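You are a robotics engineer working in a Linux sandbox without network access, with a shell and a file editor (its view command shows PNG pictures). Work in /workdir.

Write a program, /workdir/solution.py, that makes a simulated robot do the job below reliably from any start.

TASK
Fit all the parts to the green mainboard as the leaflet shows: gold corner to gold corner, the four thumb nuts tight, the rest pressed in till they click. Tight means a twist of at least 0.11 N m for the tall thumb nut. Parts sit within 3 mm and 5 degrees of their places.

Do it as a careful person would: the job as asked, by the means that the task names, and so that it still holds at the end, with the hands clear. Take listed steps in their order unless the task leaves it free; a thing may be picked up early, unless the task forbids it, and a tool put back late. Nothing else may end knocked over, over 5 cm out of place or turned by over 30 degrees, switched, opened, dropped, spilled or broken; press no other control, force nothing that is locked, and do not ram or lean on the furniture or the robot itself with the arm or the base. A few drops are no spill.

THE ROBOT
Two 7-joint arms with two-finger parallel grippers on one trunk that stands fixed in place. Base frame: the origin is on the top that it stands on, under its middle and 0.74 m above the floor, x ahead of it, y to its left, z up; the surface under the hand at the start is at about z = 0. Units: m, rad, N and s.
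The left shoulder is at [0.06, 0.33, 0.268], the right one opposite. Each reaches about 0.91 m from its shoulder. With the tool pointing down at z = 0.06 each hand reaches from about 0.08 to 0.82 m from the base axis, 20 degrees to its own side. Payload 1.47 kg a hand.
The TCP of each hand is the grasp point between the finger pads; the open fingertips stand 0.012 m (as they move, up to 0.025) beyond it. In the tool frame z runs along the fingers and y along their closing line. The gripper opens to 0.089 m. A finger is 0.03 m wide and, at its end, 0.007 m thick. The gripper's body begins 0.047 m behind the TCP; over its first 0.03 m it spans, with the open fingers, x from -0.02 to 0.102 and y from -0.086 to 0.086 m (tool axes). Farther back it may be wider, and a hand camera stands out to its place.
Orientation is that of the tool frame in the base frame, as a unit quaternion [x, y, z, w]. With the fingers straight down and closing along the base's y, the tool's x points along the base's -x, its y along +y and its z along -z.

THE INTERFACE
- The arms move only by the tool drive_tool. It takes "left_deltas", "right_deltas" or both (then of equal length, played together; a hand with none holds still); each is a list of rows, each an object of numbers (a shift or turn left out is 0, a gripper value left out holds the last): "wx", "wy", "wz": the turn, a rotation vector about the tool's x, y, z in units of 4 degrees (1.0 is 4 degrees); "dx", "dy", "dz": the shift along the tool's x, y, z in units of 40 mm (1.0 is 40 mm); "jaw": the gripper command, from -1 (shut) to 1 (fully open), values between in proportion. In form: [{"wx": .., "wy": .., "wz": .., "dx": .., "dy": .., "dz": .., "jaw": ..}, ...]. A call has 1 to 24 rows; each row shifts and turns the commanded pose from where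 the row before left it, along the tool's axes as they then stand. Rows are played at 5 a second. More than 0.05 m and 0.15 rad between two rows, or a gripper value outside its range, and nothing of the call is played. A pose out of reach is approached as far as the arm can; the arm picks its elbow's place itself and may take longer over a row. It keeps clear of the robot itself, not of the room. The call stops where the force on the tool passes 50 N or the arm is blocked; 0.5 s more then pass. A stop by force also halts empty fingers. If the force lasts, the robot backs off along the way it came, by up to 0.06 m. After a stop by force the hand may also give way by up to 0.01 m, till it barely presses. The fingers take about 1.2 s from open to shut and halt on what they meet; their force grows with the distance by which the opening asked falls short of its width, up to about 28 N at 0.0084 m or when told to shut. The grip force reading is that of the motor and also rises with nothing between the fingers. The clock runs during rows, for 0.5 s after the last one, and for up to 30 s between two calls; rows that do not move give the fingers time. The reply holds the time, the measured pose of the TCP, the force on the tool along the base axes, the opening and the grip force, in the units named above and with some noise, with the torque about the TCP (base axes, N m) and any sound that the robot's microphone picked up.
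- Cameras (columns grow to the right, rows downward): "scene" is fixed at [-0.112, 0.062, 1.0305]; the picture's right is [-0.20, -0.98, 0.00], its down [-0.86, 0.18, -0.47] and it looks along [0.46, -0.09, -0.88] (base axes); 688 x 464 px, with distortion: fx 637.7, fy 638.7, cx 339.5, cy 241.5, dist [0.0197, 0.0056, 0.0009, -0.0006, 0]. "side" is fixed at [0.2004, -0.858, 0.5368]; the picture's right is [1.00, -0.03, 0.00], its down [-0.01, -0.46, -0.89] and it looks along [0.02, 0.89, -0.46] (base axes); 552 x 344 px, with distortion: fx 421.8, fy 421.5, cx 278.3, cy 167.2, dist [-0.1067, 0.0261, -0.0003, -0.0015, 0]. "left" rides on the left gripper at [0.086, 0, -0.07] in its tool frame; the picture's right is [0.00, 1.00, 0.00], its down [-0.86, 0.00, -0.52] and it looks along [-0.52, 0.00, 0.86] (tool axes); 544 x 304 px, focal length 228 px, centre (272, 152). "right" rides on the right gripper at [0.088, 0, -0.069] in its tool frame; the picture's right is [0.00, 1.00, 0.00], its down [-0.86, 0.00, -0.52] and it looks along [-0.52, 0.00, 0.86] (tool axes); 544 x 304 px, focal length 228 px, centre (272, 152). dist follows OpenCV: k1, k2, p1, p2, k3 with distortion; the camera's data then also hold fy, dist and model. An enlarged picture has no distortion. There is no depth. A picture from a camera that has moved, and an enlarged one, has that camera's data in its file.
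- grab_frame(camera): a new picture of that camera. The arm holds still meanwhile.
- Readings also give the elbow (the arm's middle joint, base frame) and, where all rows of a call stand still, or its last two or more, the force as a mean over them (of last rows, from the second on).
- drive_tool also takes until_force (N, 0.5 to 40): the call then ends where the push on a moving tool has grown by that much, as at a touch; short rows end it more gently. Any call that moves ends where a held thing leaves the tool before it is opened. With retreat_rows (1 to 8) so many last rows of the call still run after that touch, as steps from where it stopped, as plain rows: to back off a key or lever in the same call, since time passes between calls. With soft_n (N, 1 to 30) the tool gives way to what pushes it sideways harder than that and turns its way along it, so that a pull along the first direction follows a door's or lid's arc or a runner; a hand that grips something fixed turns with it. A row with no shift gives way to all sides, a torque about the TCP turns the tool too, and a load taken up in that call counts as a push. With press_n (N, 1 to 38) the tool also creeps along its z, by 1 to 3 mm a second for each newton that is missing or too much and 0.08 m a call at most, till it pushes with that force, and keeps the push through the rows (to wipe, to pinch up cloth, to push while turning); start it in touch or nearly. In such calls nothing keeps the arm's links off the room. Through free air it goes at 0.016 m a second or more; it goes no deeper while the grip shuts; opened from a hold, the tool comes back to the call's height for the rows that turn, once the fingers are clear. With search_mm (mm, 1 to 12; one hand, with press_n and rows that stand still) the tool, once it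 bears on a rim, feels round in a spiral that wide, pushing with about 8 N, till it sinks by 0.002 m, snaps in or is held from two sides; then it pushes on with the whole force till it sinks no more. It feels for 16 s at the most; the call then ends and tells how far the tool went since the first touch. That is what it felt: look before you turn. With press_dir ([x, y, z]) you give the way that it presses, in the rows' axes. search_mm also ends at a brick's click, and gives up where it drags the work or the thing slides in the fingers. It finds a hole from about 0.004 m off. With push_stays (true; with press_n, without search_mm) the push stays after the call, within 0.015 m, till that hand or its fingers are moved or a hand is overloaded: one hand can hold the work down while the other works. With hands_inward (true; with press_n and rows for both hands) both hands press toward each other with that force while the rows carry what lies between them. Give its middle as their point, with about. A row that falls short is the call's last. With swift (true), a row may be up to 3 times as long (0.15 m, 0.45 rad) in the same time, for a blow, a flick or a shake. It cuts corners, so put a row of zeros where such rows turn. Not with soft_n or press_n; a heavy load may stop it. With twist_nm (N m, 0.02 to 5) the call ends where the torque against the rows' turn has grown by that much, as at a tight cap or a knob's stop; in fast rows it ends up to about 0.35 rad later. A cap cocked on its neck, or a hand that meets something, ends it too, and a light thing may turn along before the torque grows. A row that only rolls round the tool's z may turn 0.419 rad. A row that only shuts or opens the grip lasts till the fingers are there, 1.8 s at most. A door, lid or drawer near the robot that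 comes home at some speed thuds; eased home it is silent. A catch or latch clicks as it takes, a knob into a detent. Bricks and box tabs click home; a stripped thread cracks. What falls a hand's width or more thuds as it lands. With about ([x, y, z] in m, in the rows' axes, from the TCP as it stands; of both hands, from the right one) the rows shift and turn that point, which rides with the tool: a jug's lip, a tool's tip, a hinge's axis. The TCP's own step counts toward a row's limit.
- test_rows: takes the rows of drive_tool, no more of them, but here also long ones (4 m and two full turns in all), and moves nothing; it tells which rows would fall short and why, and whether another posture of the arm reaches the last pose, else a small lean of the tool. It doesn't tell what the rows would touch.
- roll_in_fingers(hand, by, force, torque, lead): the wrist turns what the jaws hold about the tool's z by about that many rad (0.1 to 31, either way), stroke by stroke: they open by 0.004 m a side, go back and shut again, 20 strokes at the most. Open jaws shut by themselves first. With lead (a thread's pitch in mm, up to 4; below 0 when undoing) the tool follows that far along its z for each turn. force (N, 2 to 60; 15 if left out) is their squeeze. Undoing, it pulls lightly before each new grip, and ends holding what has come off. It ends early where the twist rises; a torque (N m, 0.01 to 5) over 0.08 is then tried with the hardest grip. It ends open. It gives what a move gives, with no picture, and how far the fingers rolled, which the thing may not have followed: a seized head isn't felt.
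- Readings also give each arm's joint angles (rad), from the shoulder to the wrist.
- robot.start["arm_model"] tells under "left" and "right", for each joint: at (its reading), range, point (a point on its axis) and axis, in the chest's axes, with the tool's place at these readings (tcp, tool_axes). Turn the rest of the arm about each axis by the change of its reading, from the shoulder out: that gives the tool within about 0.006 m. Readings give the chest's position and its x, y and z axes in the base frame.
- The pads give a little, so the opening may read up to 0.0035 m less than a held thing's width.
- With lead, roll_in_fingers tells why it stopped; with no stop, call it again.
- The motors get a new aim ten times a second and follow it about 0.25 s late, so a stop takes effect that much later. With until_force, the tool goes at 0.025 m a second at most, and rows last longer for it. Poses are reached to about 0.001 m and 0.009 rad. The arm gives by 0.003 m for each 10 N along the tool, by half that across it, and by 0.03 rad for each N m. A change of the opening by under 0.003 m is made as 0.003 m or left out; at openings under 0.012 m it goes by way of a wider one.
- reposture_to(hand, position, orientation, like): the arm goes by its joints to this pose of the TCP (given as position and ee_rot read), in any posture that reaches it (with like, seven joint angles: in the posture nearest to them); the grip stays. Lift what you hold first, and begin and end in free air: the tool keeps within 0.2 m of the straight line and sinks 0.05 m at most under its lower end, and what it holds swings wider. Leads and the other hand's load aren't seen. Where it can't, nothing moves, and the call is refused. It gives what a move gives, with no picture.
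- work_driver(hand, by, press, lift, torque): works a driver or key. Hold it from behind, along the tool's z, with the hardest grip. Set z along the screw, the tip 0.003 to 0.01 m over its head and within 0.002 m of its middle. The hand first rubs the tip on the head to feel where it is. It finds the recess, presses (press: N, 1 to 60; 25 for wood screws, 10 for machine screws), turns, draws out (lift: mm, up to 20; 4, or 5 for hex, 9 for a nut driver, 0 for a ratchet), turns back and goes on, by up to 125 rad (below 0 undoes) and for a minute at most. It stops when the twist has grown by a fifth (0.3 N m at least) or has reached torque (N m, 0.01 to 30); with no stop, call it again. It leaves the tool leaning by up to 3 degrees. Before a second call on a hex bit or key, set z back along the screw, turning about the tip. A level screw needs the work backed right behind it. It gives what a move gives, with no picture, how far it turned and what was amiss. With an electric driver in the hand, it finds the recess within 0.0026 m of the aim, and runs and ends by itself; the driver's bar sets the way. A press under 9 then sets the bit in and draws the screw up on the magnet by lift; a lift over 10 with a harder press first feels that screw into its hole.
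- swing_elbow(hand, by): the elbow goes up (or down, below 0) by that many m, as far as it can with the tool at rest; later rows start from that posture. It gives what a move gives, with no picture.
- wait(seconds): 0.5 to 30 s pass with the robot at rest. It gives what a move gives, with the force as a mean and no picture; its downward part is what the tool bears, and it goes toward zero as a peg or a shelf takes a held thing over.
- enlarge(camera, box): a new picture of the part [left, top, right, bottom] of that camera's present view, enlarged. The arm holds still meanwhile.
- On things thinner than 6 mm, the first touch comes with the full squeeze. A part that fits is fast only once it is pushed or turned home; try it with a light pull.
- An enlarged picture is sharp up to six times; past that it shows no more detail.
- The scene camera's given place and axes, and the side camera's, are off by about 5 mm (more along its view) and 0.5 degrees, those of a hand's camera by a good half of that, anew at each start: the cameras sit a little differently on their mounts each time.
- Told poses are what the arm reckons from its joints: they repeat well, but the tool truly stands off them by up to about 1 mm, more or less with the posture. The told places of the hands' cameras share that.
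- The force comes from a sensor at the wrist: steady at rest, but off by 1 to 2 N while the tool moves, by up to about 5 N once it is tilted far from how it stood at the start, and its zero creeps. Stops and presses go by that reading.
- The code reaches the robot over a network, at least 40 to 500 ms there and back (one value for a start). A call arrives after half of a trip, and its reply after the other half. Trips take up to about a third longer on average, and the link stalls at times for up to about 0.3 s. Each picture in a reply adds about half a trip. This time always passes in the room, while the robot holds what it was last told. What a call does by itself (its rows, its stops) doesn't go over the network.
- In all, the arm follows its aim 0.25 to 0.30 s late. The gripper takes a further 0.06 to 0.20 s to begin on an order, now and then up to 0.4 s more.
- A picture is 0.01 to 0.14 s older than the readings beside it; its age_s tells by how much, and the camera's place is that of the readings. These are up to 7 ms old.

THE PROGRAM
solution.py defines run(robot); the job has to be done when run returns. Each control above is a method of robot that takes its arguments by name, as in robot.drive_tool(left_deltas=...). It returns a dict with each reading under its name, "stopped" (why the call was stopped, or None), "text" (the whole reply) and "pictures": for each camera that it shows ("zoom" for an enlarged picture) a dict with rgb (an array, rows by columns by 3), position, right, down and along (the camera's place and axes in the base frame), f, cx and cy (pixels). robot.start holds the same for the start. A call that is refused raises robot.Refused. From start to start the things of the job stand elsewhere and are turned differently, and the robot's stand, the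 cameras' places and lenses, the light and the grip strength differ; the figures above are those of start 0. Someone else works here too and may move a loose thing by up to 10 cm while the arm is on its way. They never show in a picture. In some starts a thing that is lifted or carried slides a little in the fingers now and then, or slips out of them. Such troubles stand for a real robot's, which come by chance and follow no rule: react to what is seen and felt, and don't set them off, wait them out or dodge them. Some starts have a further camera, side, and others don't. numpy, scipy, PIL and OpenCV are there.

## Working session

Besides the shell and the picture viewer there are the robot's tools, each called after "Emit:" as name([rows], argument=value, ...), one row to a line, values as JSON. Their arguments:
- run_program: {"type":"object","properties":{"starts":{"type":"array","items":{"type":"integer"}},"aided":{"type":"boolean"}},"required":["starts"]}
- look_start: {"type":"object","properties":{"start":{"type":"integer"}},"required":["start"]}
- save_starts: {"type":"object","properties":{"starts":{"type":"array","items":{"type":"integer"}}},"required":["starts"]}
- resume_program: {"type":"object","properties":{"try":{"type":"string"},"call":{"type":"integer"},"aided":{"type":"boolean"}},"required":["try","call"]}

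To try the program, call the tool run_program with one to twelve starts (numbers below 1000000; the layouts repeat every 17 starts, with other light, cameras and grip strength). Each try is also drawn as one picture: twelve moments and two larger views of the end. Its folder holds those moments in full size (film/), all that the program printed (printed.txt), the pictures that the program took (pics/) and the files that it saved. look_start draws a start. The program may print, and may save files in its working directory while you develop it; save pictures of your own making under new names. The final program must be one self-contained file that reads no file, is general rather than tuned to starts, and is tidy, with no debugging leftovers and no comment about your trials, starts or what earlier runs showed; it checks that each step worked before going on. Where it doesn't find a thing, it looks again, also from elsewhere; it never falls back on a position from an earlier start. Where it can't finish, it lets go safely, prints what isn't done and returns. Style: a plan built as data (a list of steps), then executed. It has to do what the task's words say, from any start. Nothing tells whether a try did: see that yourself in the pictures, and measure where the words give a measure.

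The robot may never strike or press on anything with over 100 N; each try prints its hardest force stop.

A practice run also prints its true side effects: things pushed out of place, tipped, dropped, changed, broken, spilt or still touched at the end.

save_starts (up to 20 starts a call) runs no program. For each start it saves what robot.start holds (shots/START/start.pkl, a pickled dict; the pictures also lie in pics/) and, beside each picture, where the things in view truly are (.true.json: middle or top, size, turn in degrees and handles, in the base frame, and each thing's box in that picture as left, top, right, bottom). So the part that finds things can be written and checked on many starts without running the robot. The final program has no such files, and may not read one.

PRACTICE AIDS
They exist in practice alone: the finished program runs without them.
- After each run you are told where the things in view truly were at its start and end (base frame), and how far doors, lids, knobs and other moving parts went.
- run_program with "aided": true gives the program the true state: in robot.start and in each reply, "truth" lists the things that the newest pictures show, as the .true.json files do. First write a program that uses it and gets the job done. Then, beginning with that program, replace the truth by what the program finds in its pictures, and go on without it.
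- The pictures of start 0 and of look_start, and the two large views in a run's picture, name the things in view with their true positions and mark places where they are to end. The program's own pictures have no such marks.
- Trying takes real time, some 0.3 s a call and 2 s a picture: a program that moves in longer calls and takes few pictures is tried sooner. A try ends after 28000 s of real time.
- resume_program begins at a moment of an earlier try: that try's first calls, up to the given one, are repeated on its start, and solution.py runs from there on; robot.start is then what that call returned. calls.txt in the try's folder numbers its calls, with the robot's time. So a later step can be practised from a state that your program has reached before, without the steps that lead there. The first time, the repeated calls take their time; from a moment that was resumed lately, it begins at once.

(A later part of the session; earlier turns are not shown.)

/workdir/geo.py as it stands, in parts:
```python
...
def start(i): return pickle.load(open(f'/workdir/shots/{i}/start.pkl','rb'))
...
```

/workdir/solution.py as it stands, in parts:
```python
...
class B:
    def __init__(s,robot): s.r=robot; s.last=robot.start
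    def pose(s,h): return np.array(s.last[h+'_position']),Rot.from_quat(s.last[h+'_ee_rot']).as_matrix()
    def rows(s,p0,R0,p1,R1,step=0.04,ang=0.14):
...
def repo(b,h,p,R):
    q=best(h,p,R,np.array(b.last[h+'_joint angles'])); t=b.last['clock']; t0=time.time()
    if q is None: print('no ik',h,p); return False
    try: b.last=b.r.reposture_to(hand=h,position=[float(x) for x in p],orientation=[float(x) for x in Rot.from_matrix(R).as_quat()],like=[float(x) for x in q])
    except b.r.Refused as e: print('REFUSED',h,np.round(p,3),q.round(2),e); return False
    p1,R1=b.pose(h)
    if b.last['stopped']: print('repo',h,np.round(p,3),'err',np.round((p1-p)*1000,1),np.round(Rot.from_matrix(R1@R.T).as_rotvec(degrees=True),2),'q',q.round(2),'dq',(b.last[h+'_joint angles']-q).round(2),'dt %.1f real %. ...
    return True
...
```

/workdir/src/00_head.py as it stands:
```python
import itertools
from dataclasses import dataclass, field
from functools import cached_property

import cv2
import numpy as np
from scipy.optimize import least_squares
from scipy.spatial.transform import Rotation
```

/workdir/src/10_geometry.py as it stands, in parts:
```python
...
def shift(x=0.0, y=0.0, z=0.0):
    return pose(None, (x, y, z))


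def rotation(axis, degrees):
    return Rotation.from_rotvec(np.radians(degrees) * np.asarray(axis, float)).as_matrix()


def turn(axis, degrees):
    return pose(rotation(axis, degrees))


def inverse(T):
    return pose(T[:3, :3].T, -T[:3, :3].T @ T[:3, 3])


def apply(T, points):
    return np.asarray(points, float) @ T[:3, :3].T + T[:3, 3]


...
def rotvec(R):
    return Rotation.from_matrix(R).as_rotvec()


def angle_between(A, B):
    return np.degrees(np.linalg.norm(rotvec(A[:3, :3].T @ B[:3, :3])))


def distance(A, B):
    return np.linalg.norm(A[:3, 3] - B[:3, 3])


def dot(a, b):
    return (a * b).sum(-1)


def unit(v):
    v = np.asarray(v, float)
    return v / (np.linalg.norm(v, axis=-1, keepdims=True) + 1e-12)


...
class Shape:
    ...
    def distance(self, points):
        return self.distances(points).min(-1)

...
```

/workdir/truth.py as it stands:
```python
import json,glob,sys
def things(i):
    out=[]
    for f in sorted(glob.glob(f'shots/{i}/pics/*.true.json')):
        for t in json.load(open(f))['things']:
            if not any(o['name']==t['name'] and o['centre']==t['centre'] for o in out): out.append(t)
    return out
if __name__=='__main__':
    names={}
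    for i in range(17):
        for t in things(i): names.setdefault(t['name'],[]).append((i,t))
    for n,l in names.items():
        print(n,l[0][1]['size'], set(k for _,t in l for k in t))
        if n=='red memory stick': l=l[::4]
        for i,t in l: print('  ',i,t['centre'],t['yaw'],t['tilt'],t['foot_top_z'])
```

View /workdir/start0/pics/000_scene.png

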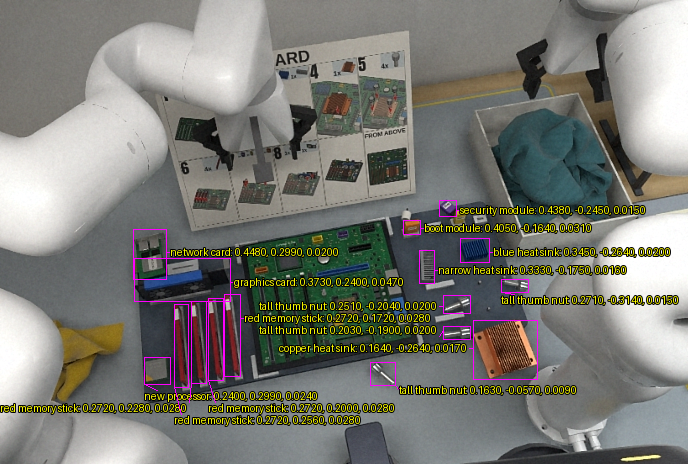

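View /workdir/start0/pics/000_side.png

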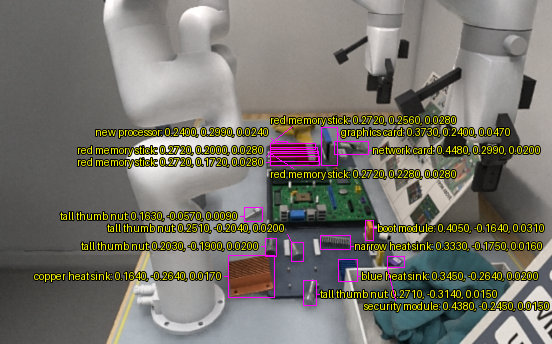

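```bash
cd /workdir; time python3 d_parts.py b; python3 truth.py | head -230
```

```text
score 0.70 pl=34.33 ph=7.57 x0=-34.05 x1=47.89 zt=51.42 s0=-23.85 s1=7.99 sz0=15.89 sz1=49.24 st=4.93 c0=11.99 c1=22.84 ct=3.63 p0=27.02 pt=4.95 pz0=13.79 pz1=29.79 pz2=32.73 pz3=48.42 b0=-2.87 b1=14.93 bz0=7.50 bz1=59.45 bx=52.59?
    pose [-283.36   90.12   14.73] [  22.25 -115.41 -115.17]
    pose [-232.3    95.43   12.3 ] [ 0.08 -0.14 -0.11]
score 0.65 pl=83.67 ph=7.35 x0=-61.04 x1=86.53 zt=61.87 s0=-57.95 s1=58.84 sz0=8.99 sz1=61.39 sa=-6.60 sb=6.21 c0=-45.04 c1=48.33 cz0=53.65 cz1=61.62 ca=-7.81 cb=7.18 p0=72.19 pa=-2.54 pb=7.33 pz0=14.98 pz1=30.57 pz2=37.04 pz3=53.70 b0=-3.01 b1=14.74 bz0=7.45 bz1=69.63 bx=95.63
    pose [-269.23  115.74   18.69] [  37.97 -107.96  -93.83]
    pose [-242.13   49.39   12.  ] [ 0.11 -0.   -0.09]
copper heat sink [0.084, 0.076, 0.029] {'tilt', 'box', 'name', 'yaw', 'foot_top_z', 'size', 'centre'}
   0 [0.164, -0.264, 0.017] 95.0 8 [-0.003, 0.037]
   1 [0.265, -0.088, 0.027] -90.0 0 [0.013, 0.042]
   2 [0.215, -0.138, 0.027] -90.0 0 [0.013, 0.042]
   3 [0.209, -0.158, 0.027] 89.0 0 [0.013, 0.042]
   4 [0.265, -0.088, 0.027] -90.0 0 [0.013, 0.042]
   5 [0.215, -0.138, 0.027] -90.0 0 [0.013, 0.042]
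   6 [0.101, -0.19, 0.017] 48.0 6 [-0.003, 0.037]
   7 [0.265, -0.088, 0.027] -90.0 0 [0.013, 0.042]
   8 [0.177, -0.193, 0.021] 56.0 11 [-0.003, 0.046]
   9 [0.215, -0.138, 0.027] -90.0 0 [0.013, 0.042]
   10 [0.265, -0.238, 0.027] -90.0 0 [0.013, 0.042]
   11 [0.265, -0.088, 0.027] -90.0 0 [0.013, 0.042]
   12 [0.215, -0.138, 0.027] -90.0 0 [0.013, 0.042]
   13 [0.146, -0.195, 0.015] 110.0 0 [0.0, 0.029]
   14 [0.265, -0.138, 0.027] -90.0 0 [0.013, 0.042]
   15 [0.265, -0.088, 0.027] -90.0 0 [0.013, 0.042]
   16 [0.265, -0.188, 0.027] -90.0 0 [0.013, 0.042]
new processor [0.038, 0.038, 0.005] {'tilt', 'name', 'yaw', 'foot_top_z', 'size', 'centre'}
   0 [0.24, 0.299, 0.024] -90.0 0 [0.022, 0.027]
   1 [0.24, 0.399, 0.024] -90.0 0 [0.022, 0.027]
   2 [0.19, 0.349, 0.024] -90.0 0 [0.022, 0.027]
   3 [0.19, 0.349, 0.024] -90.0 0 [0.022, 0.027]
   4 [0.24, 0.399, 0.024] -90.0 0 [0.022, 0.027]
   5 [0.19, 0.349, 0.024] -90.0 0 [0.022, 0.027]
   6 [0.19, 0.349, 0.024] -90.0 0 [0.022, 0.027]
   7 [0.24, 0.399, 0.024] -90.0 0 [0.022, 0.027]
   8 [0.24, 0.299, 0.024] -90.0 0 [0.022, 0.027]
   9 [0.19, 0.349, 0.024] -90.0 0 [0.022, 0.027]
   10 [0.24, 0.249, 0.024] -90.0 0 [0.022, 0.027]
   11 [0.24, 0.399, 0.024] -90.0 0 [0.022, 0.027]
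   12 [0.19, 0.349, 0.024] -90.0 0 [0.022, 0.027]
   13 [0.24, 0.399, 0.024] -90.0 0 [0.022, 0.027]
   14 [0.24, 0.349, 0.024] -90.0 0 [0.022, 0.027]
   15 [0.24, 0.399, 0.024] -90.0 0 [0.022, 0.027]
   16 [0.24, 0.299, 0.024] -90.0 0 [0.022, 0.027]
tall thumb nut [0.02, 0.02, 0.042] {'tilt', 'box', 'name', 'yaw', 'foot_top_z', 'size', 'centre'}
   0 [0.271, -0.314, 0.015] -42.0 104 [-0.003, 0.033]
   0 [0.203, -0.19, 0.02] 176.0 90 [0.007, 0.032]
   0 [0.163, -0.057, 0.009] -141.0 81 [-0.005, 0.022]
   0 [0.251, -0.204, 0.02] 10.0 90 [0.006, 0.034]
   1 [0.167, -0.025, 0.009] -179.0 81 [-0.005, 0.022]
   1 [0.147, -0.152, 0.01] -8.0 90 [-0.004, 0.024]
   1 [0.153, -0.199, 0.009] 102.0 81 [-0.005, 0.022]
   1 [0.181, -0.095, 0.009] 68.0 81 [-0.005, 0.022]
   2 [0.097, -0.117, 0.009] -67.0 81 [-0.005, 0.022]
   2 [0.258, -0.253, 0.02] 160.0 90 [0.007, 0.032]
   2 [0.215, -0.245, 0.02] 165.0 90 [0.007, 0.032]
   2 [0.112, -0.155, 0.009] 63.0 81 [-0.005, 0.022]
   3 [0.102, 0.01, 0.009] -118.0 81 [-0.005, 0.022]
   3 [0.121, -0.111, 0.009] -116.0 81 [-0.004, 0.022]
   3 [0.118, -0.074, 0.01] -128.0 90 [-0.003, 0.022]
   3 [0.234, -0.28, 0.013] -107.0 99 [0.0, 0.026]
   4 [0.172, -0.133, 0.009] 35.0 81 [-0.005, 0.022]
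   4 [0.161, -0.235, 0.009] -146.0 81 [-0.005, 0.022]
   4 [0.149, -0.002, 0.009] 23.0 81 [-0.005, 0.022]
   4 [0.15, -0.083, 0.009] -9.0 81 [-0.005, 0.022]
   5 [0.135, -0.128, 0.013] 148.0 100 [0.0, 0.027]
   5 [0.117, -0.242, 0.009] -2.0 81 [-0.005, 0.022]
   5 [0.195, -0.229, 0.02] -147.0 90 [0.007, 0.032]
   5 [0.125, -0.194, 0.009] 49.0 81 [-0.005, 0.022]
   6 [0.217, -0.164, 0.02] 169.0 90 [0.007, 0.032]
   6 [0.21, -0.283, 0.009] -178.0 81 [-0.005, 0.022]
   6 [0.095, -0.023, 0.009] 51.0 81 [-0.005, 0.022]
   6 [0.193, -0.108, 0.02] -133.0 90 [0.007, 0.032]
   7 [0.248, -0.233, 0.013] -122.0 67 [-0.007, 0.033]
   7 [0.163, -0.12, 0.009] 128.0 81 [-0.005, 0.022]
   7 [0.192, -0.232, 0.009] -171.0 81 [-0.005, 0.022]
   7 [0.168, -0.015, 0.009] 133.0 81 [-0.005, 0.022]
   8 [0.146, -0.3, 0.009] 86.0 81 [-0.005, 0.022]
   8 [0.139, -0.054, 0.009] 41.0 81 [-0.005, 0.022]
   8 [0.241, -0.294, 0.02] -136.0 90 [0.007, 0.032]
   8 [0.164, -0.006, 0.009] 165.0 81 [-0.005, 0.022]
   9 [0.229, -0.215, 0.02] -104.0 90 [0.007, 0.032]
   9 [0.121, -0.185, 0.009] -54.0 81 [-0.005, 0.022]
   9 [0.138, -0.23, 0.02] -109.0 90 [0.007, 0.032]
   9 [0.092, -0.141, 0.009] 8.0 81 [-0.005, 0.022]
   10 [0.167, -0.282, 0.009] 4.0 81 [-0.005, 0.022]
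   10 [0.238, -0.321, 0.02] 117.0 90 [0.007, 0.032]
   10 [0.285, -0.306, 0.031] -90.0 0 [0.01, 0.052]
   10 [0.159, -0.341, 0.009] 168.0 81 [-0.005, 0.022]
   11 [0.298, -0.229, 0.01] -86.0 90 [-0.004, 0.024]
   11 [0.298, -0.156, 0.02] 155.0 90 [0.007, 0.032]
   11 [0.134, -0.195, 0.009] 116.0 81 [-0.005, 0.022]
   11 [0.14, -0.013, 0.009] -104.0 81 [-0.005, 0.022]
   12 [0.239, -0.241, 0.02] -132.0 90 [0.007, 0.032]
   12 [0.089, -0.052, 0.009] -118.0 81 [-0.005, 0.022]
   12 [0.217, -0.276, 0.013] -128.0 99 [0.0, 0.027]
   12 [0.117, -0.172, 0.009] -29.0 81 [-0.005, 0.022]
   13 [0.245, -0.242, 0.01] -66.0 90 [-0.003, 0.022]
   13 [0.142, -0.047, 0.009] 59.0 81 [-0.005, 0.022]
   13 [0.192, -0.052, 0.02] 94.0 90 [0.007, 0.032]
   13 [0.272, -0.055, 0.02] -169.0 90 [0.007, 0.032]
   14 [0.166, -0.087, 0.009] -168.0 81 [-0.005, 0.022]
   14 [0.188, -0.18, 0.014] -144.0 101 [-0.003, 0.031]
   14 [0.175, -0.14, 0.01] -157.0 90 [-0.004, 0.024]
   14 [0.161, -0.271, 0.009] 123.0 81 [-0.005, 0.022]
   15 [0.161, -0.068, 0.009] 16.0 81 [-0.005, 0.022]
   15 [0.179, -0.117, 0.01] -152.0 90 [-0.003, 0.022]
   15 [0.185, -0.224, 0.009] 119.0 81 [-0.005, 0.022]
   15 [0.183, -0.161, 0.01] 171.0 90 [-0.003, 0.022]
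   16 [0.143, -0.135, 0.009] -108.0 81 [-0.005, 0.022]
   16 [0.146, -0.18, 0.009] -152.0 81 [-0.005, 0.022]
   16 [0.157, -0.24, 0.009] -45.0 81 [-0.005, 0.022]
   16 [0.199, -0.174, 0.02] 115.0 90 [0.007, 0.032]
red memory stick [0.007, 0.133, 0.032] {'tilt', 'box', 'name', 'yaw', 'foot_top_z', 'size', 'centre'}
   0 [0.272, 0.172, 0.028] -90.0 0 [0.012, 0.044]
   1 [0.272, 0.272, 0.028] -90.0 0 [0.012, 0.044]
   2 [0.222, 0.222, 0.028] -90.0 0 [0.012, 0.044]
   3 [0.222, 0.222, 0.028] -90.0 0 [0.012, 0.044]
   4 [0.272, 0.272, 0.028] -90.0 0 [0.012, 0.044]
   5 [0.222, 0.222, 0.028] -90.0 0 [0.012, 0.044]
   6 [0.222, 0.222, 0.028] -90.0 0 [0.012, 0.044]
   7 [0.272, 0.272, 0.028] -90.0 0 [0.012, 0.044]
   8 [0.272, 0.172, 0.028] -90.0 0 [0.012, 0.044]
   9 [0.222, 0.222, 0.028] -90.0 0 [0.012, 0.044]
   10 [0.272, 0.122, 0.028] -90.0 0 [0.012, 0.044]
   11 [0.272, 0.272, 0.028] -90.0 0 [0.012, 0.044]
   12 [0.222, 0.222, 0.028] -90.0 0 [0.012, 0.044]
   13 [0.272, 0.272, 0.028] -90.0 0 [0.012, 0.044]
   14 [0.272, 0.222, 0.028] -90.0 0 [0.012, 0.044]
   15 [0.272, 0.272, 0.028] -90.0 0 [0.012, 0.044]
   16 [0.272, 0.172, 0.028] -90.0 0 [0.012, 0.044]
graphics card [0.149, 0.023, 0.07] {'tilt', 'box', 'name', 'yaw', 'foot_top_z', 'size', 'centre'}
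   0 [0.373, 0.24, 0.047] -90.0 0 [0.012, 0.082]
   1 [0.373, 0.34, 0.047] -90.0 0 [0.012, 0.082]
   2 [0.323, 0.29, 0.047] -90.0 0 [0.012, 0.082]
   3 [0.323, 0.29, 0.047] -90.0 0 [0.012, 0.082]
   4 [0.373, 0.34, 0.047] -90.0 0 [0.012, 0.082]
   5 [0.323, 0.29, 0.047] -90.0 0 [0.012, 0.082]
   6 [0.323, 0.29, 0.047] -90.0 0 [0.012, 0.082]
   7 [0.373, 0.34, 0.047] -90.0 0 [0.012, 0.082]
   8 [0.373, 0.24, 0.047] -90.0 0 [0.012, 0.082]
   9 [0.324, 0.29, 0.047] -90.0 0 [0.012, 0.082]
   10 [0.373, 0.19, 0.047] -90.0 0 [0.012, 0.082]
   11 [0.453, 0.413, 0.021] 133.0 95 [-0.001, 0.042]
   12 [0.323, 0.29, 0.047] -90.0 0 [0.012, 0.082]
   13 [0.451, 0.434, 0.019] -12.0 73 [-0.002, 0.04]
   14 [0.451, 0.377, 0.02] -51.0 71 [-0.003, 0.042]
   15 [0.373, 0.34, 0.047] -90.0 0 [0.012, 0.082]
   16 [0.373, 0.24, 0.047] -90.0 0 [0.012, 0.082]
network card [0.083, 0.02, 0.06] {'tilt', 'box', 'name', 'yaw', 'foot_top_z', 'size', 'centre'}
   0 [0.448, 0.299, 0.02] 5.0 91 [0.0, 0.04]
   1 [0.435, 0.412, 0.02] 112.0 90 [0.01, 0.03]
   2 [0.398, 0.349, 0.02] -64.0 77 [-0.002, 0.041]
   3 [0.371, 0.286, 0.042] -90.0 0 [0.012, 0.072]
   4 [0.421, 0.336, 0.042] -90.0 0 [0.012, 0.072]
   5 [0.371, 0.286, 0.042] -90.0 0 [0.012, 0.072]
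   6 [0.371, 0.286, 0.042] -90.0 0 [0.012, 0.072]
   7 [0.421, 0.336, 0.042] -90.0 0 [0.012, 0.072]
   8 [0.453, 0.294, 0.018] 109.0 103 [-0.002, 0.038]
   9 [0.371, 0.286, 0.042] -90.0 0 [0.012, 0.072]
   10 [0.48, 0.187, 0.01] -114.0 90 [-0.01, 0.03]
   11 [0.448, 0.294, 0.02] 76.0 107 [-0.002, 0.041]
   12 [0.389, 0.34, 0.02] -41.0 90 [0.01, 0.03]
   13 [0.421, 0.336, 0.042] -90.0 0 [0.012, 0.072]
   14 [0.421, 0.286, 0.042] -90.0 0 [0.012, 0.072]
   15 [0.439, 0.408, 0.02] 123.0 90 [0.01, 0.03]
   16 [0.421, 0.236, 0.042] -90.0 0 [0.012, 0.072]
narrow heat sink [0.058, 0.012, 0.022] {'tilt', 'box', 'name', 'yaw', 'foot_top_z', 'size', 'centre'}
   0 [0.333, -0.175, 0.016] -13.0 90 [0.01, 0.022]
   1 [0.34, -0.069, 0.016] -77.0 90 [0.01, 0.022]
   2 [0.295, -0.134, 0.021] -90.0 0 [0.01, 0.032]
   3 [0.295, -0.134, 0.021] -90.0 0 [0.01, 0.032]
   4 [0.374, -0.084, 0.016] -94.0 90 [0.01, 0.022]
   5 [0.3, -0.216, 0.016] 63.0 90 [0.01, 0.022]
   6 [0.295, -0.134, 0.021] -90.0 0 [0.01, 0.032]
   7 [0.359, -0.12, 0.016] 31.0 90 [0.01, 0.022]
   8 [0.458, -0.179, 0.006] -90.0 90 [0.0, 0.012]
   9 [0.409, -0.134, 0.012] -61.0 76 [0.0, 0.025]
   10 [0.451, -0.312, 0.014] -110.0 67 [0.0, 0.028]
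   11 [0.367, -0.078, 0.016] 60.0 90 [0.01, 0.022]
   12 [0.295, -0.134, 0.021] -90.0 0 [0.01, 0.032]
   13 [0.345, -0.084, 0.021] -90.0 0 [0.01, 0.032]
   14 [0.351, -0.111, 0.016] 27.0 90 [0.01, 0.022]
   15 [0.336, -0.104, 0.016] -57.0 90 [0.01, 0.022]
   16 [0.351, -0.225, 0.016] 127.0 90 [0.01, 0.022]
blue heat sink [0.04, 0.03, 0.019] {'tilt', 'box', 'name', 'yaw', 'foot_top_z', 'size', 'centre'}
   0 [0.345, -0.264, 0.02] -90.0 0 [0.01, 0.029]
   1 [0.345, -0.164, 0.02] -90.0 0 [0.01, 0.029]
   2 [0.405, -0.216, 0.017] -30.0 19 [0.0, 0.034]
   3 [0.293, -0.23, 0.02] -115.0 0 [0.01, 0.029]
   4 [0.458, -0.134, 0.016] 25.0 17 [0.0, 0.032]
   5 [0.405, -0.2, 0.017] -50.0 19 [0.0, 0.034]
   6 [0.295, -0.214, 0.02] -90.0 0 [0.01, 0.029]
   7 [0.456, -0.099, 0.015] 90.0 28 [0.0, 0.031]
   8 [0.345, -0.264, 0.02] -90.0 0 [0.01, 0.029]
   9 [0.295, -0.214, 0.02] -90.0 0 [0.01, 0.029]
   10 [0.347, -0.235, 0.02] -55.0 0 [0.01, 0.029]
   11 [0.441, -0.15, 0.02] 99.0 0 [0.01, 0.029]
   12 [0.393, -0.189, 0.02] 70.0 0 [0.01, 0.029]
   13 [0.348, -0.18, 0.02] -14.0 0 [0.01, 0.029]
   14 [0.365, -0.235, 0.02] 105.0 0 [0.01, 0.029]
   15 [0.34, -0.192, 0.02] 35.0 0 [0.01, 0.029]
   16 [0.451, -0.167, 0.018] -67.0 25 [0.0, 0.036]
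boot module [0.026, 0.009, 0.039] {'tilt', 'box', 'name', 'yaw', 'foot_top_z', 'size', 'centre'}
   0 [0.405, -0.164, 0.031] -90.0 0 [0.011, 0.05]
   1 [0.405, -0.064, 0.031] -90.0 0 [0.011, 0.05]
   2 [0.355, -0.114, 0.031] -90.0 0 [0.011, 0.05]
   3 [0.355, -0.114, 0.031] -90.0 0 [0.011, 0.05]
   4 [0.405, -0.064, 0.031] -90.0 0 [0.011, 0.05]
   5 [0.355, -0.114, 0.031] -90.0 0 [0.011, 0.05]
   6 [0.355, -0.114, 0.031] -90.0 0 [0.011, 0.05]
   7 [0.405, -0.064, 0.031] -90.0 0 [0.011, 0.05]
   8 [0.405, -0.164, 0.031] -90.0 0 [0.011, 0.05]
   9 [0.355, -0.114, 0.031] -90.0 0 [0.011, 0.05]
   10 [0.405, -0.214, 0.031] -90.0 0 [0.011, 0.05]
   11 [0.405, -0.064, 0.031] -90.0 0 [0.011, 0.05]
   12 [0.355, -0.114, 0.031] -90.0 0 [0.011, 0.05]
   13 [0.405, -0.064, 0.031] -90.0 0 [0.011, 0.05]
   14 [0.405, -0.114, 0.031] -90.0 0 [0.011, 0.05]
   15 [0.405, -0.064, 0.031] -90.0 0 [0.011, 0.05]
   16 [0.405, -0.164, 0.031] -90.0 0 [0.011, 0.05]
security module [0.019, 0.01, 0.031] {'tilt', 'box', 'name', 'yaw', 'foot_top_z', 'size', 'centre'}
   0 [0.438, -0.245, 0.015] 121.0 90 [0.01, 0.02]
   1 [0.44, -0.07, 0.015] -14.0 90 [0.01, 0.02]
   2 [0.326, -0.194, 0.015] -80.0 90 [0.01, 0.02]
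   3 [0.322, -0.162, 0.015] 104.0 90 [0.01, 0.02]
   4 [0.452, -0.084, 0.012] 118.0 111 [0.0, 0.024]
   5 [0.326, -0.108, 0.015] -159.0 90 [0.01, 0.02]
   6 [0.407, -0.223, 0.011] 61.0 106 [0.0, 0.022]
   7 [0.372, -0.196, 0.015] -65.0 90 [0.01, 0.02]
   8 [0.454, -0.29, 0.01] -101.0 58 [-0.003, 0.024]
   9 [0.316, -0.114, 0.015] 29.0 90 [0.01, 0.02]
   10 [0.452, -0.205, 0.012] 91.0 119 [0.0, 0.024]
   11 [0.361, -0.144, 0.015] -136.0 90 [0.01, 0.02]
   12 [0.312, -0.193, 0.015] -62.0 90 [0.01, 0.02]
   13 [0.432, -0.163, 0.015] 18.0 90 [0.01, 0.02]
   14 [0.352, -0.162, 0.015] -107.0 90 [0.01, 0.02]
   15 [0.437, -0.177, 0.015] -111.0 90 [0.01, 0.02]
real	0m21.050s
user	0m39.528s
sys	0m0.174s
```

View /workdir/v/a.png

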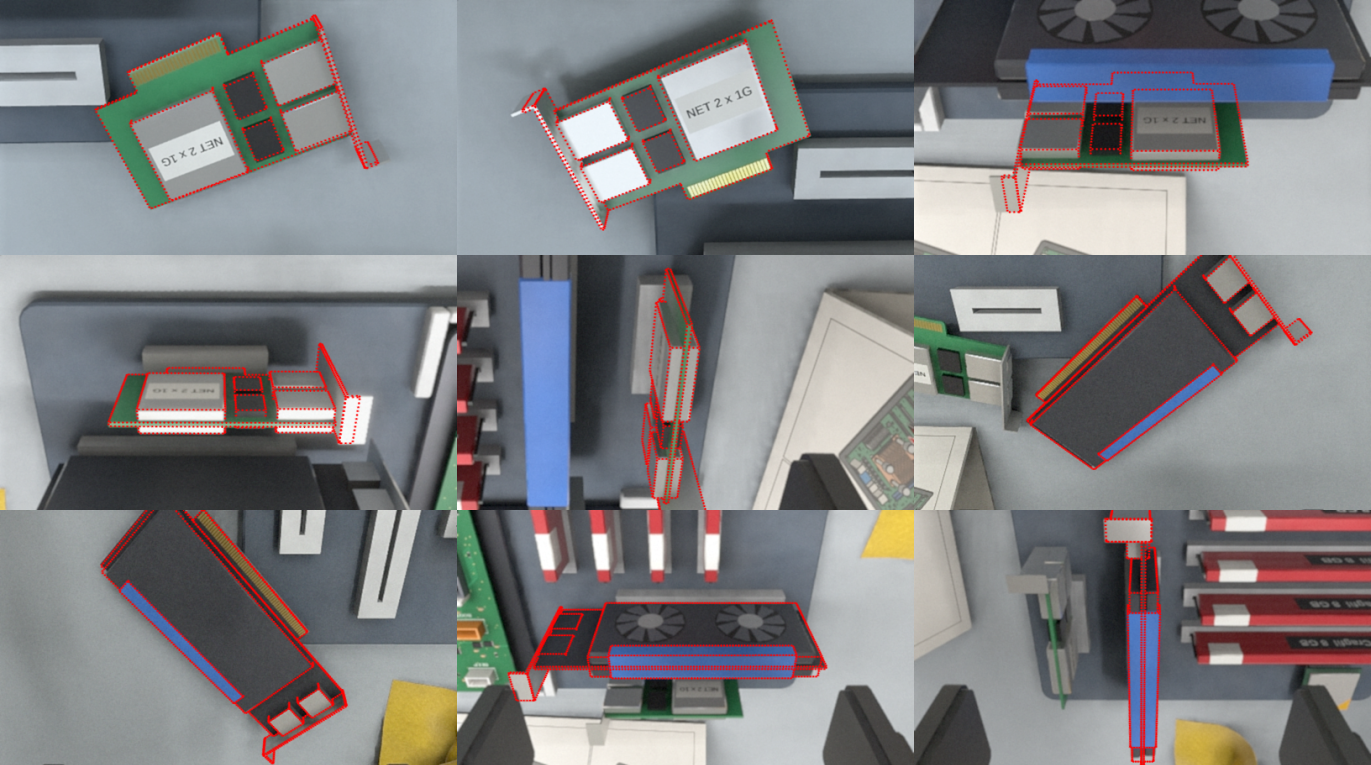

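```bash
cd /workdir
cat > src/20_arm.py <<'E'
# ---------------------------------------------------------------------------
# The arms' kinematics
# ---------------------------------------------------------------------------

SIDES = ("left", "right")
SHOULDER = {"left": np.array([60.0, 330, 268]), "right": np.array([60.0, -330, 268])}
JOINT_SIGN = {"left": np.array([-1.0, 1, -1, -1, -1, 1, -1]),
              "right": np.array([1.0, 1, 1, -1, 1, 1, 1])}
JOINT_ZERO = np.array([0, 0, 0, np.pi, 0, 0, 0])
JOINT_LOW = np.array([-3.054, -2.024, -3.054, -0.052, -3.054, -1.658, -3.054])
JOINT_HIGH = np.array([3.054, 2.059, 3.054, 3.159, 3.054, 3.106, 3.054])
LINKS = ((0, 0, 0), (0, -1, 0), (0, 1, 293), (52.5, 1, 0), (77.5, 1, 342.5), (0, 1, 0),
         (76, -1, 246.8))


def link_poses(side, joints):
    """The frames of the seven links; the last is the tool's."""
    angles = np.asarray(joints) * JOINT_SIGN[side] + JOINT_ZERO
    T, frames = pose(None, SHOULDER[side]), []
    for i, (a, twist, d) in enumerate(LINKS):
        M = np.zeros(angles.shape[:-1] + (4, 4))
        M[..., 0, 0] = M[..., 1, 1] = np.cos(angles[..., i])
        M[..., 1, 0] = np.sin(angles[..., i])
        M[..., 0, 1] = -M[..., 1, 0]
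        M[..., 2:, 2:] = [[1, d], [0, 1]]
        T = T @ pose(rotation(X, 90 * twist), (a, 0, 0)) @ M
        frames.append(T)
    return np.stack(frames, -3)


def postures(side, T, count=180, margin=0.1):
    """Sets of joint angles that bring the tool to T, sampled over the last joint."""
    R = T[:3, :3]
    (_, _, upper), (a3, _, _), (a4, _, fore), _, (a6, _, tool) = LINKS[2:]
    c7 = np.linspace(JOINT_LOW[6] + margin, JOINT_HIGH[6] - margin, count)
    s, c = np.sin(c7)[:, None], np.cos(c7)[:, None]
    x6, z6 = c * R[:, 0] - s * R[:, 1], -s * R[:, 0] - c * R[:, 1]
    v = T[:3, 3] - tool * R[:, 2] - a6 * x6 - SHOULDER[side]
    l1, l2 = np.hypot(upper, a3), np.hypot(a4, fore)
    found = []
    with np.errstate(invalid="ignore"):
        c4 = (np.arctan2(a3 * fore + upper * a4, a3 * a4 - upper * fore)
              - np.arccos((dot(v, v) - l1 ** 2 - l2 ** 2) / (2 * l1 * l2)))
        s4, k4 = np.sin(c4)[:, None], np.cos(c4)[:, None]
        across, along = a4 + a3 * k4 + upper * s4, fore + a3 * s4 - upper * k4
        flat = v - dot(v, z6)[:, None] * z6
        share = along / np.linalg.norm(flat, axis=1, keepdims=True)
        for wrist in (1, -1):
            z5 = share * unit(flat) + wrist * np.sqrt(1 - share ** 2) * np.cross(z6, unit(flat))
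            x4 = (v - along * z5) / across
            z4 = np.cross(z5, x4)
            x3, z3 = k4 * x4 + s4 * z5, s4 * x4 - k4 * z5
            c5 = np.arctan2(dot(z6, x4), -dot(z6, z4))
            x5 = np.cos(c5)[:, None] * x4 + np.sin(c5)[:, None] * z4
            c6 = np.arctan2(dot(x6, z5), dot(x6, x5))
            for g in (1, -1):
                found.append(np.stack([
                    np.arctan2(g * z3[:, 1], g * z3[:, 0]), g * np.arccos(z3[:, 2]),
                    np.arctan2(g * np.cross(z3, x3)[:, 2], -g * x3[:, 2]), c4, c5, c6, c7], 1))
        q = (np.vstack(found) - JOINT_ZERO) * JOINT_SIGN[side]
        return q[((q > JOINT_LOW + margin) & (q < JOINT_HIGH - margin)).all(1)]
E
cat > dev/exp.py <<'E'
import pickle,time
np.set_printoptions(precision=2,suppress=True,linewidth=220)
LOG=open('log.txt','w')
def log(*a):
    print(*a,file=LOG); LOG.flush()
DOWN=pose(np.diag([-1.,1,-1]))
class Ex:
    def __init__(s,robot,org=(320,60,0)): s.r=robot; s.last=robot.start; s.W=pose(np.array([[0,1,0],[-1,0,0],[0,0,1.]]),org); s.n=0
    def pose(s,h): return pose(Rotation.from_quat(s.last[h+'_ee_rot']).as_matrix(),1000*np.array(s.last[h+'_position']))
    def q(s,h): return np.array(s.last[h+'_joint angles'])
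    def state(s,h,tag,T=None):
        P=s.pose(h); M=inverse(s.W)@P
        e='' if T is None else f'err {P[:3,3]-T[:3,3]} {np.degrees(rotvec(P[:3,:3]@T[:3,:3].T))}'
        log(f"[{s.last['clock']:.1f}] {tag} {h[0]} at {M[:3,3]} {e} F {np.array(s.last[h+'_wrist_force'])} Tq {np.array(s.last[h+'_ft_torque'])} w {s.last[h+'_grip_width']*1000:.1f} g {s.last[h+'_finger_force']} q {s.q(h)} stop={s.last['stopped']}")
    def text(s): log('   TEXT',repr(s.last['text'][:700]))
    def rows(s,A,B,step=40,ang=0.14):
        rv=rotvec(A[:3,:3].T@B[:3,:3]); n=max(1,int(np.ceil(max(distance(A,B)/step,np.linalg.norm(rv)/ang)))); out=[];R=A[:3,:3]
        for i in range(n):
            out.append(dict(zip(('dx','dy','dz','wx','wy','wz'),map(float,np.r_[R.T@(B[:3,3]-A[:3,3])/n/40,np.degrees(rv/n)/4]))))
            R=R@Rotation.from_rotvec(rv/n).as_matrix()
        return out
    def go(s,h,T,step=30,still=0,tag='go',**kw):
        rows=s.rows(s.pose(h),T,step)+[{}]*still
        s.last=s.r.drive_tool(**{h+'_deltas':rows},**kw); s.state(h,tag,T)
        if kw or s.last['stopped']: s.text()
    def fine(s,h,T,n=3):
        s.go(h,T,still=2)
        for i in range(n):
            if distance(s.pose(h),T)<0.25 and angle_between(s.pose(h),T)<0.2: break
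            s.go(h,T,still=2,tag='fix')
    def jaw(s,h,w):
        s.last=s.r.drive_tool(**{h+'_deltas':[{'jaw':float(np.clip(2*w/89-1,-1,1))}]}); s.state(h,f'jaw {w}')
    def wait(s,h,t=0.5): s.last=s.r.wait(seconds=t); s.state(h,'wait')
    def best(s,h,T):
        q=postures(h,T)
        if not len(q): return None
        cost=-0.005*link_poses(h,q)[:,3,2,3]+0.3*q[:,2]**2+0.05*q[:,4]**2+0.02*q[:,6]**2+0.03*((q-s.q(h))**2).sum(1)
        return q[np.argmin(cost)]
    def repo(s,h,T,q=None):
        q=s.best(h,T) if q is None else q
        if q is None: log('NO IK',h); return False
        try: s.last=s.r.reposture_to(hand=h,position=[float(x)/1000 for x in T[:3,3]],orientation=[float(x) for x in Rotation.from_matrix(T[:3,:3]).as_quat()],like=[float(x) for x in q])
        except s.r.Refused as e: log('REFUSED',h,T[:3,3],q,e); return False
        s.state(h,'repo',T); return True
    def tool(s,x,y,z,yaw): # model frame; yaw = direction of the camera side (tool +x) in the model frame
        return s.W@shift(x,y,z)@turn(Z,yaw)@turn(X,180)
    def pic(s,cam,tag,box=None):
        r=s.r.enlarge(camera=cam,box=[float(b) for b in box]) if box is not None else s.r.grab_frame(camera=cam)
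        p=list(r['pictures'].values())[0]
        if cam in SIDES: p['tool']=s.pose(cam)
        p['truth']=r.get('truth'); s.n+=1; pickle.dump(p,open(f'{s.n:02d}_{tag}.pkl','wb')); return r
    def zoom(s,cam,P,size,tag):
        if cam in SIDES:
            T=s.pose(cam)@pose(np.array([[0,1,0],[-0.8566,0,-0.516],[-0.516,0,0.8566]]).T,(87,0,-70)); f,cx,cy,Wd,H=228.1,272,152,544,304
        else:
            c=s.r.start['pictures'][cam]; T=pose(np.stack([c['right'],c['down'],c['along']],1),1000*np.array(c['position'])); f,cx,cy=c['f'],c['cx'],c['cy']; H,Wd=c['rgb'].shape[:2]
        d=apply(inverse(T),P); u=np.array([cx,cy])+f*d[:2]/d[2]; w=min(Wd,max(Wd/6,size*f/d[2])); hh=w*H/Wd
        l=np.clip(u[0]-w/2,0,Wd-w); t=np.clip(u[1]-hh/2,0,H-hh); return s.pic(cam,tag,[l,t,l+w,t+hh])
def tip(w): return -30+np.sqrt(55**2-(w/2-9)**2)
E
cat > dev/e1.py <<'E'
def plug(e,h,name,src,dst,top,w,yaw,zs,zd,depth=14,press=25,open_=None):
    # src,dst: xy; top: height of the part; zs, zd: bottom heights
    open_=open_ or w+14
    g=top-depth+tip(w)
    e.jaw(h,open_)
    e.repo(h,e.tool(*src,zs+g+70,yaw))
    e.fine(h,e.tool(*src,zs+g+depth+8,yaw))
    e.go(h,e.tool(*src,zs+g,yaw),step=8,still=2)
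    e.jaw(h,0); e.text(); e.wait(h)
    e.go(h,e.tool(*src,zs+g+20,yaw),step=8,still=3)
    e.go(h,e.tool(*src,zs+g+70,yaw),still=3)
    e.zoom(h,apply(e.pose(h),(0,0,tip(w)+10)),120,name+'_held')
    e.repo(h,e.tool(*dst,zd+g+60,yaw))
    e.fine(h,e.tool(*dst,zd+g+14,yaw))
    e.zoom(h,apply(e.W,(*dst,35)),80,name+'_over')
    e.go(h,e.tool(*dst,zd+g-4,yaw),step=2,until_force=3,tag='touch'); e.wait(h)
    e.zoom(h,apply(e.W,(*dst,35)),80,name+'_touch')
    if press:
        for f in press:
            e.last=e.r.drive_tool(**{h+'_deltas':[{}]*5},press_n=f); e.state(h,f'press {f}'); e.text(); e.wait(h)
    e.zoom(h,apply(e.W,(*dst,35)),80,name+'_in')
    e.jaw(h,open_)
    e.go(h,e.pose(h)@shift(0,0,-60))
    e.zoom(h,apply(e.W,(*dst,35)),80,name+'_done')
def run(robot):
    e=Ex(robot)
    e.repo('right',pose(None,(300,-350,250))@turn(X,180))
    plug(e,'left','cpu',(-288.5,-80.3),(31,-40),5,38,90,22,32.2,depth=3.5,press=(5,))
    plug(e,'left','stick',(-161.6,-48.5),(-33,-38),32,6.6,90,12,29,depth=12,press=(8,16,25,35),open_=18)
    e.repo('left',pose(None,(300,420,250))@turn(X,180))
    plug(e,'right','boot',(173.5,85),(-100,56),39,9,180,11,29,press=(8,16,25,35))
    plug(e,'right','key',(258,85),(5,94),46,9,180,11,29,press=(8,16,25,35))
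    plug(e,'right','copper',(197.5,-55.5),(31,-40),29,50,90,13,39.7,press=(5,))
E
cat src/00_head.py src/10_geometry.py src/20_arm.py dev/exp.py dev/e1.py > solution.py; python3 -c "
exec(open('solution.py').read())
T=pose(None,(400,100,100))@turn(X,180)
q=postures('left',T); print(len(q), np.abs(link_poses('left',q)[:,6]-T).max())
"
```

```text
184 6.323830348264892e-11
```

Emit:
run_program(starts=[14], aided=true)

```text
start 14: the program ran to its end; ended at 274 s after 154 calls; force stops 0; side effects: none; picture: runs/008_start14/film.png
truly, at the start (base frame, m): copper heat sink middle [0.265, -0.138, 0.027], turned -90.0 degrees; new processor middle [0.24, 0.349, 0.024], turned -90.0 degrees; tall thumb nut middle [0.166, -0.087, 0.009], turned -168.0 degrees; tall thumb nut middle [0.188, -0.18, 0.014], turned -144.0 degrees; tall thumb nut middle [0.175, -0.14, 0.01], turned -157.0 degrees; tall thumb nut middle [0.161, -0.271, 0.009], turned 123.0 degrees; red memory stick middle [0.272, 0.222, 0.028], turned -90.0 degrees; red memory stick middle [0.272, 0.25, 0.028], turned -90.0 degrees; red memory stick middle [0.272, 0.278, 0.028], turned -90.0 degrees; red memory stick middle [0.272, 0.306, 0.028], turned -90.0 degrees; graphics card middle [0.451, 0.377, 0.02], turned -51.0 degrees; network card middle [0.421, 0.286, 0.042], turned -90.0 degrees; narrow heat sink middle [0.351, -0.111, 0.016], turned 27.0 degrees; blue heat sink middle [0.365, -0.235, 0.02], turned 105.0 degrees; boot module middle [0.405, -0.114, 0.031], turned -90.0 degrees; security module middle [0.352, -0.162, 0.015], turned -107.0 degrees
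truly, at the end (base frame, m): copper heat sink middle [0.281, 0.029, 0.053], turned -90.0 degrees; tall thumb nut middle [0.166, -0.087, 0.009], turned -168.0 degrees; tall thumb nut middle [0.188, -0.18, 0.014], turned -137.0 degrees; tall thumb nut middle [0.175, -0.14, 0.01], turned -157.0 degrees; tall thumb nut middle [0.161, -0.271, 0.009], turned 123.0 degrees; red memory stick middle [0.282, 0.092, 0.045], turned -90.0 degrees; red memory stick middle [0.272, 0.25, 0.028], turned -90.0 degrees; red memory stick middle [0.272, 0.278, 0.028], turned -90.0 degrees; red memory stick middle [0.272, 0.306, 0.028], turned -90.0 degrees; graphics card middle [0.453, 0.379, 0.019], turned -52.0 degrees; network card middle [0.421, 0.286, 0.042], turned -90.0 degrees; narrow heat sink middle [0.351, -0.111, 0.016], turned 27.0 degrees; blue heat sink middle [0.365, -0.235, 0.02], turned 105.0 degrees; boot module middle [0.376, 0.16, 0.049], turned -90.0 degrees; security module middle [0.352, -0.162, 0.015], turned -107.0 degrees; licence key middle [0.415, 0.057, 0.056], turned -90.0 degrees
```

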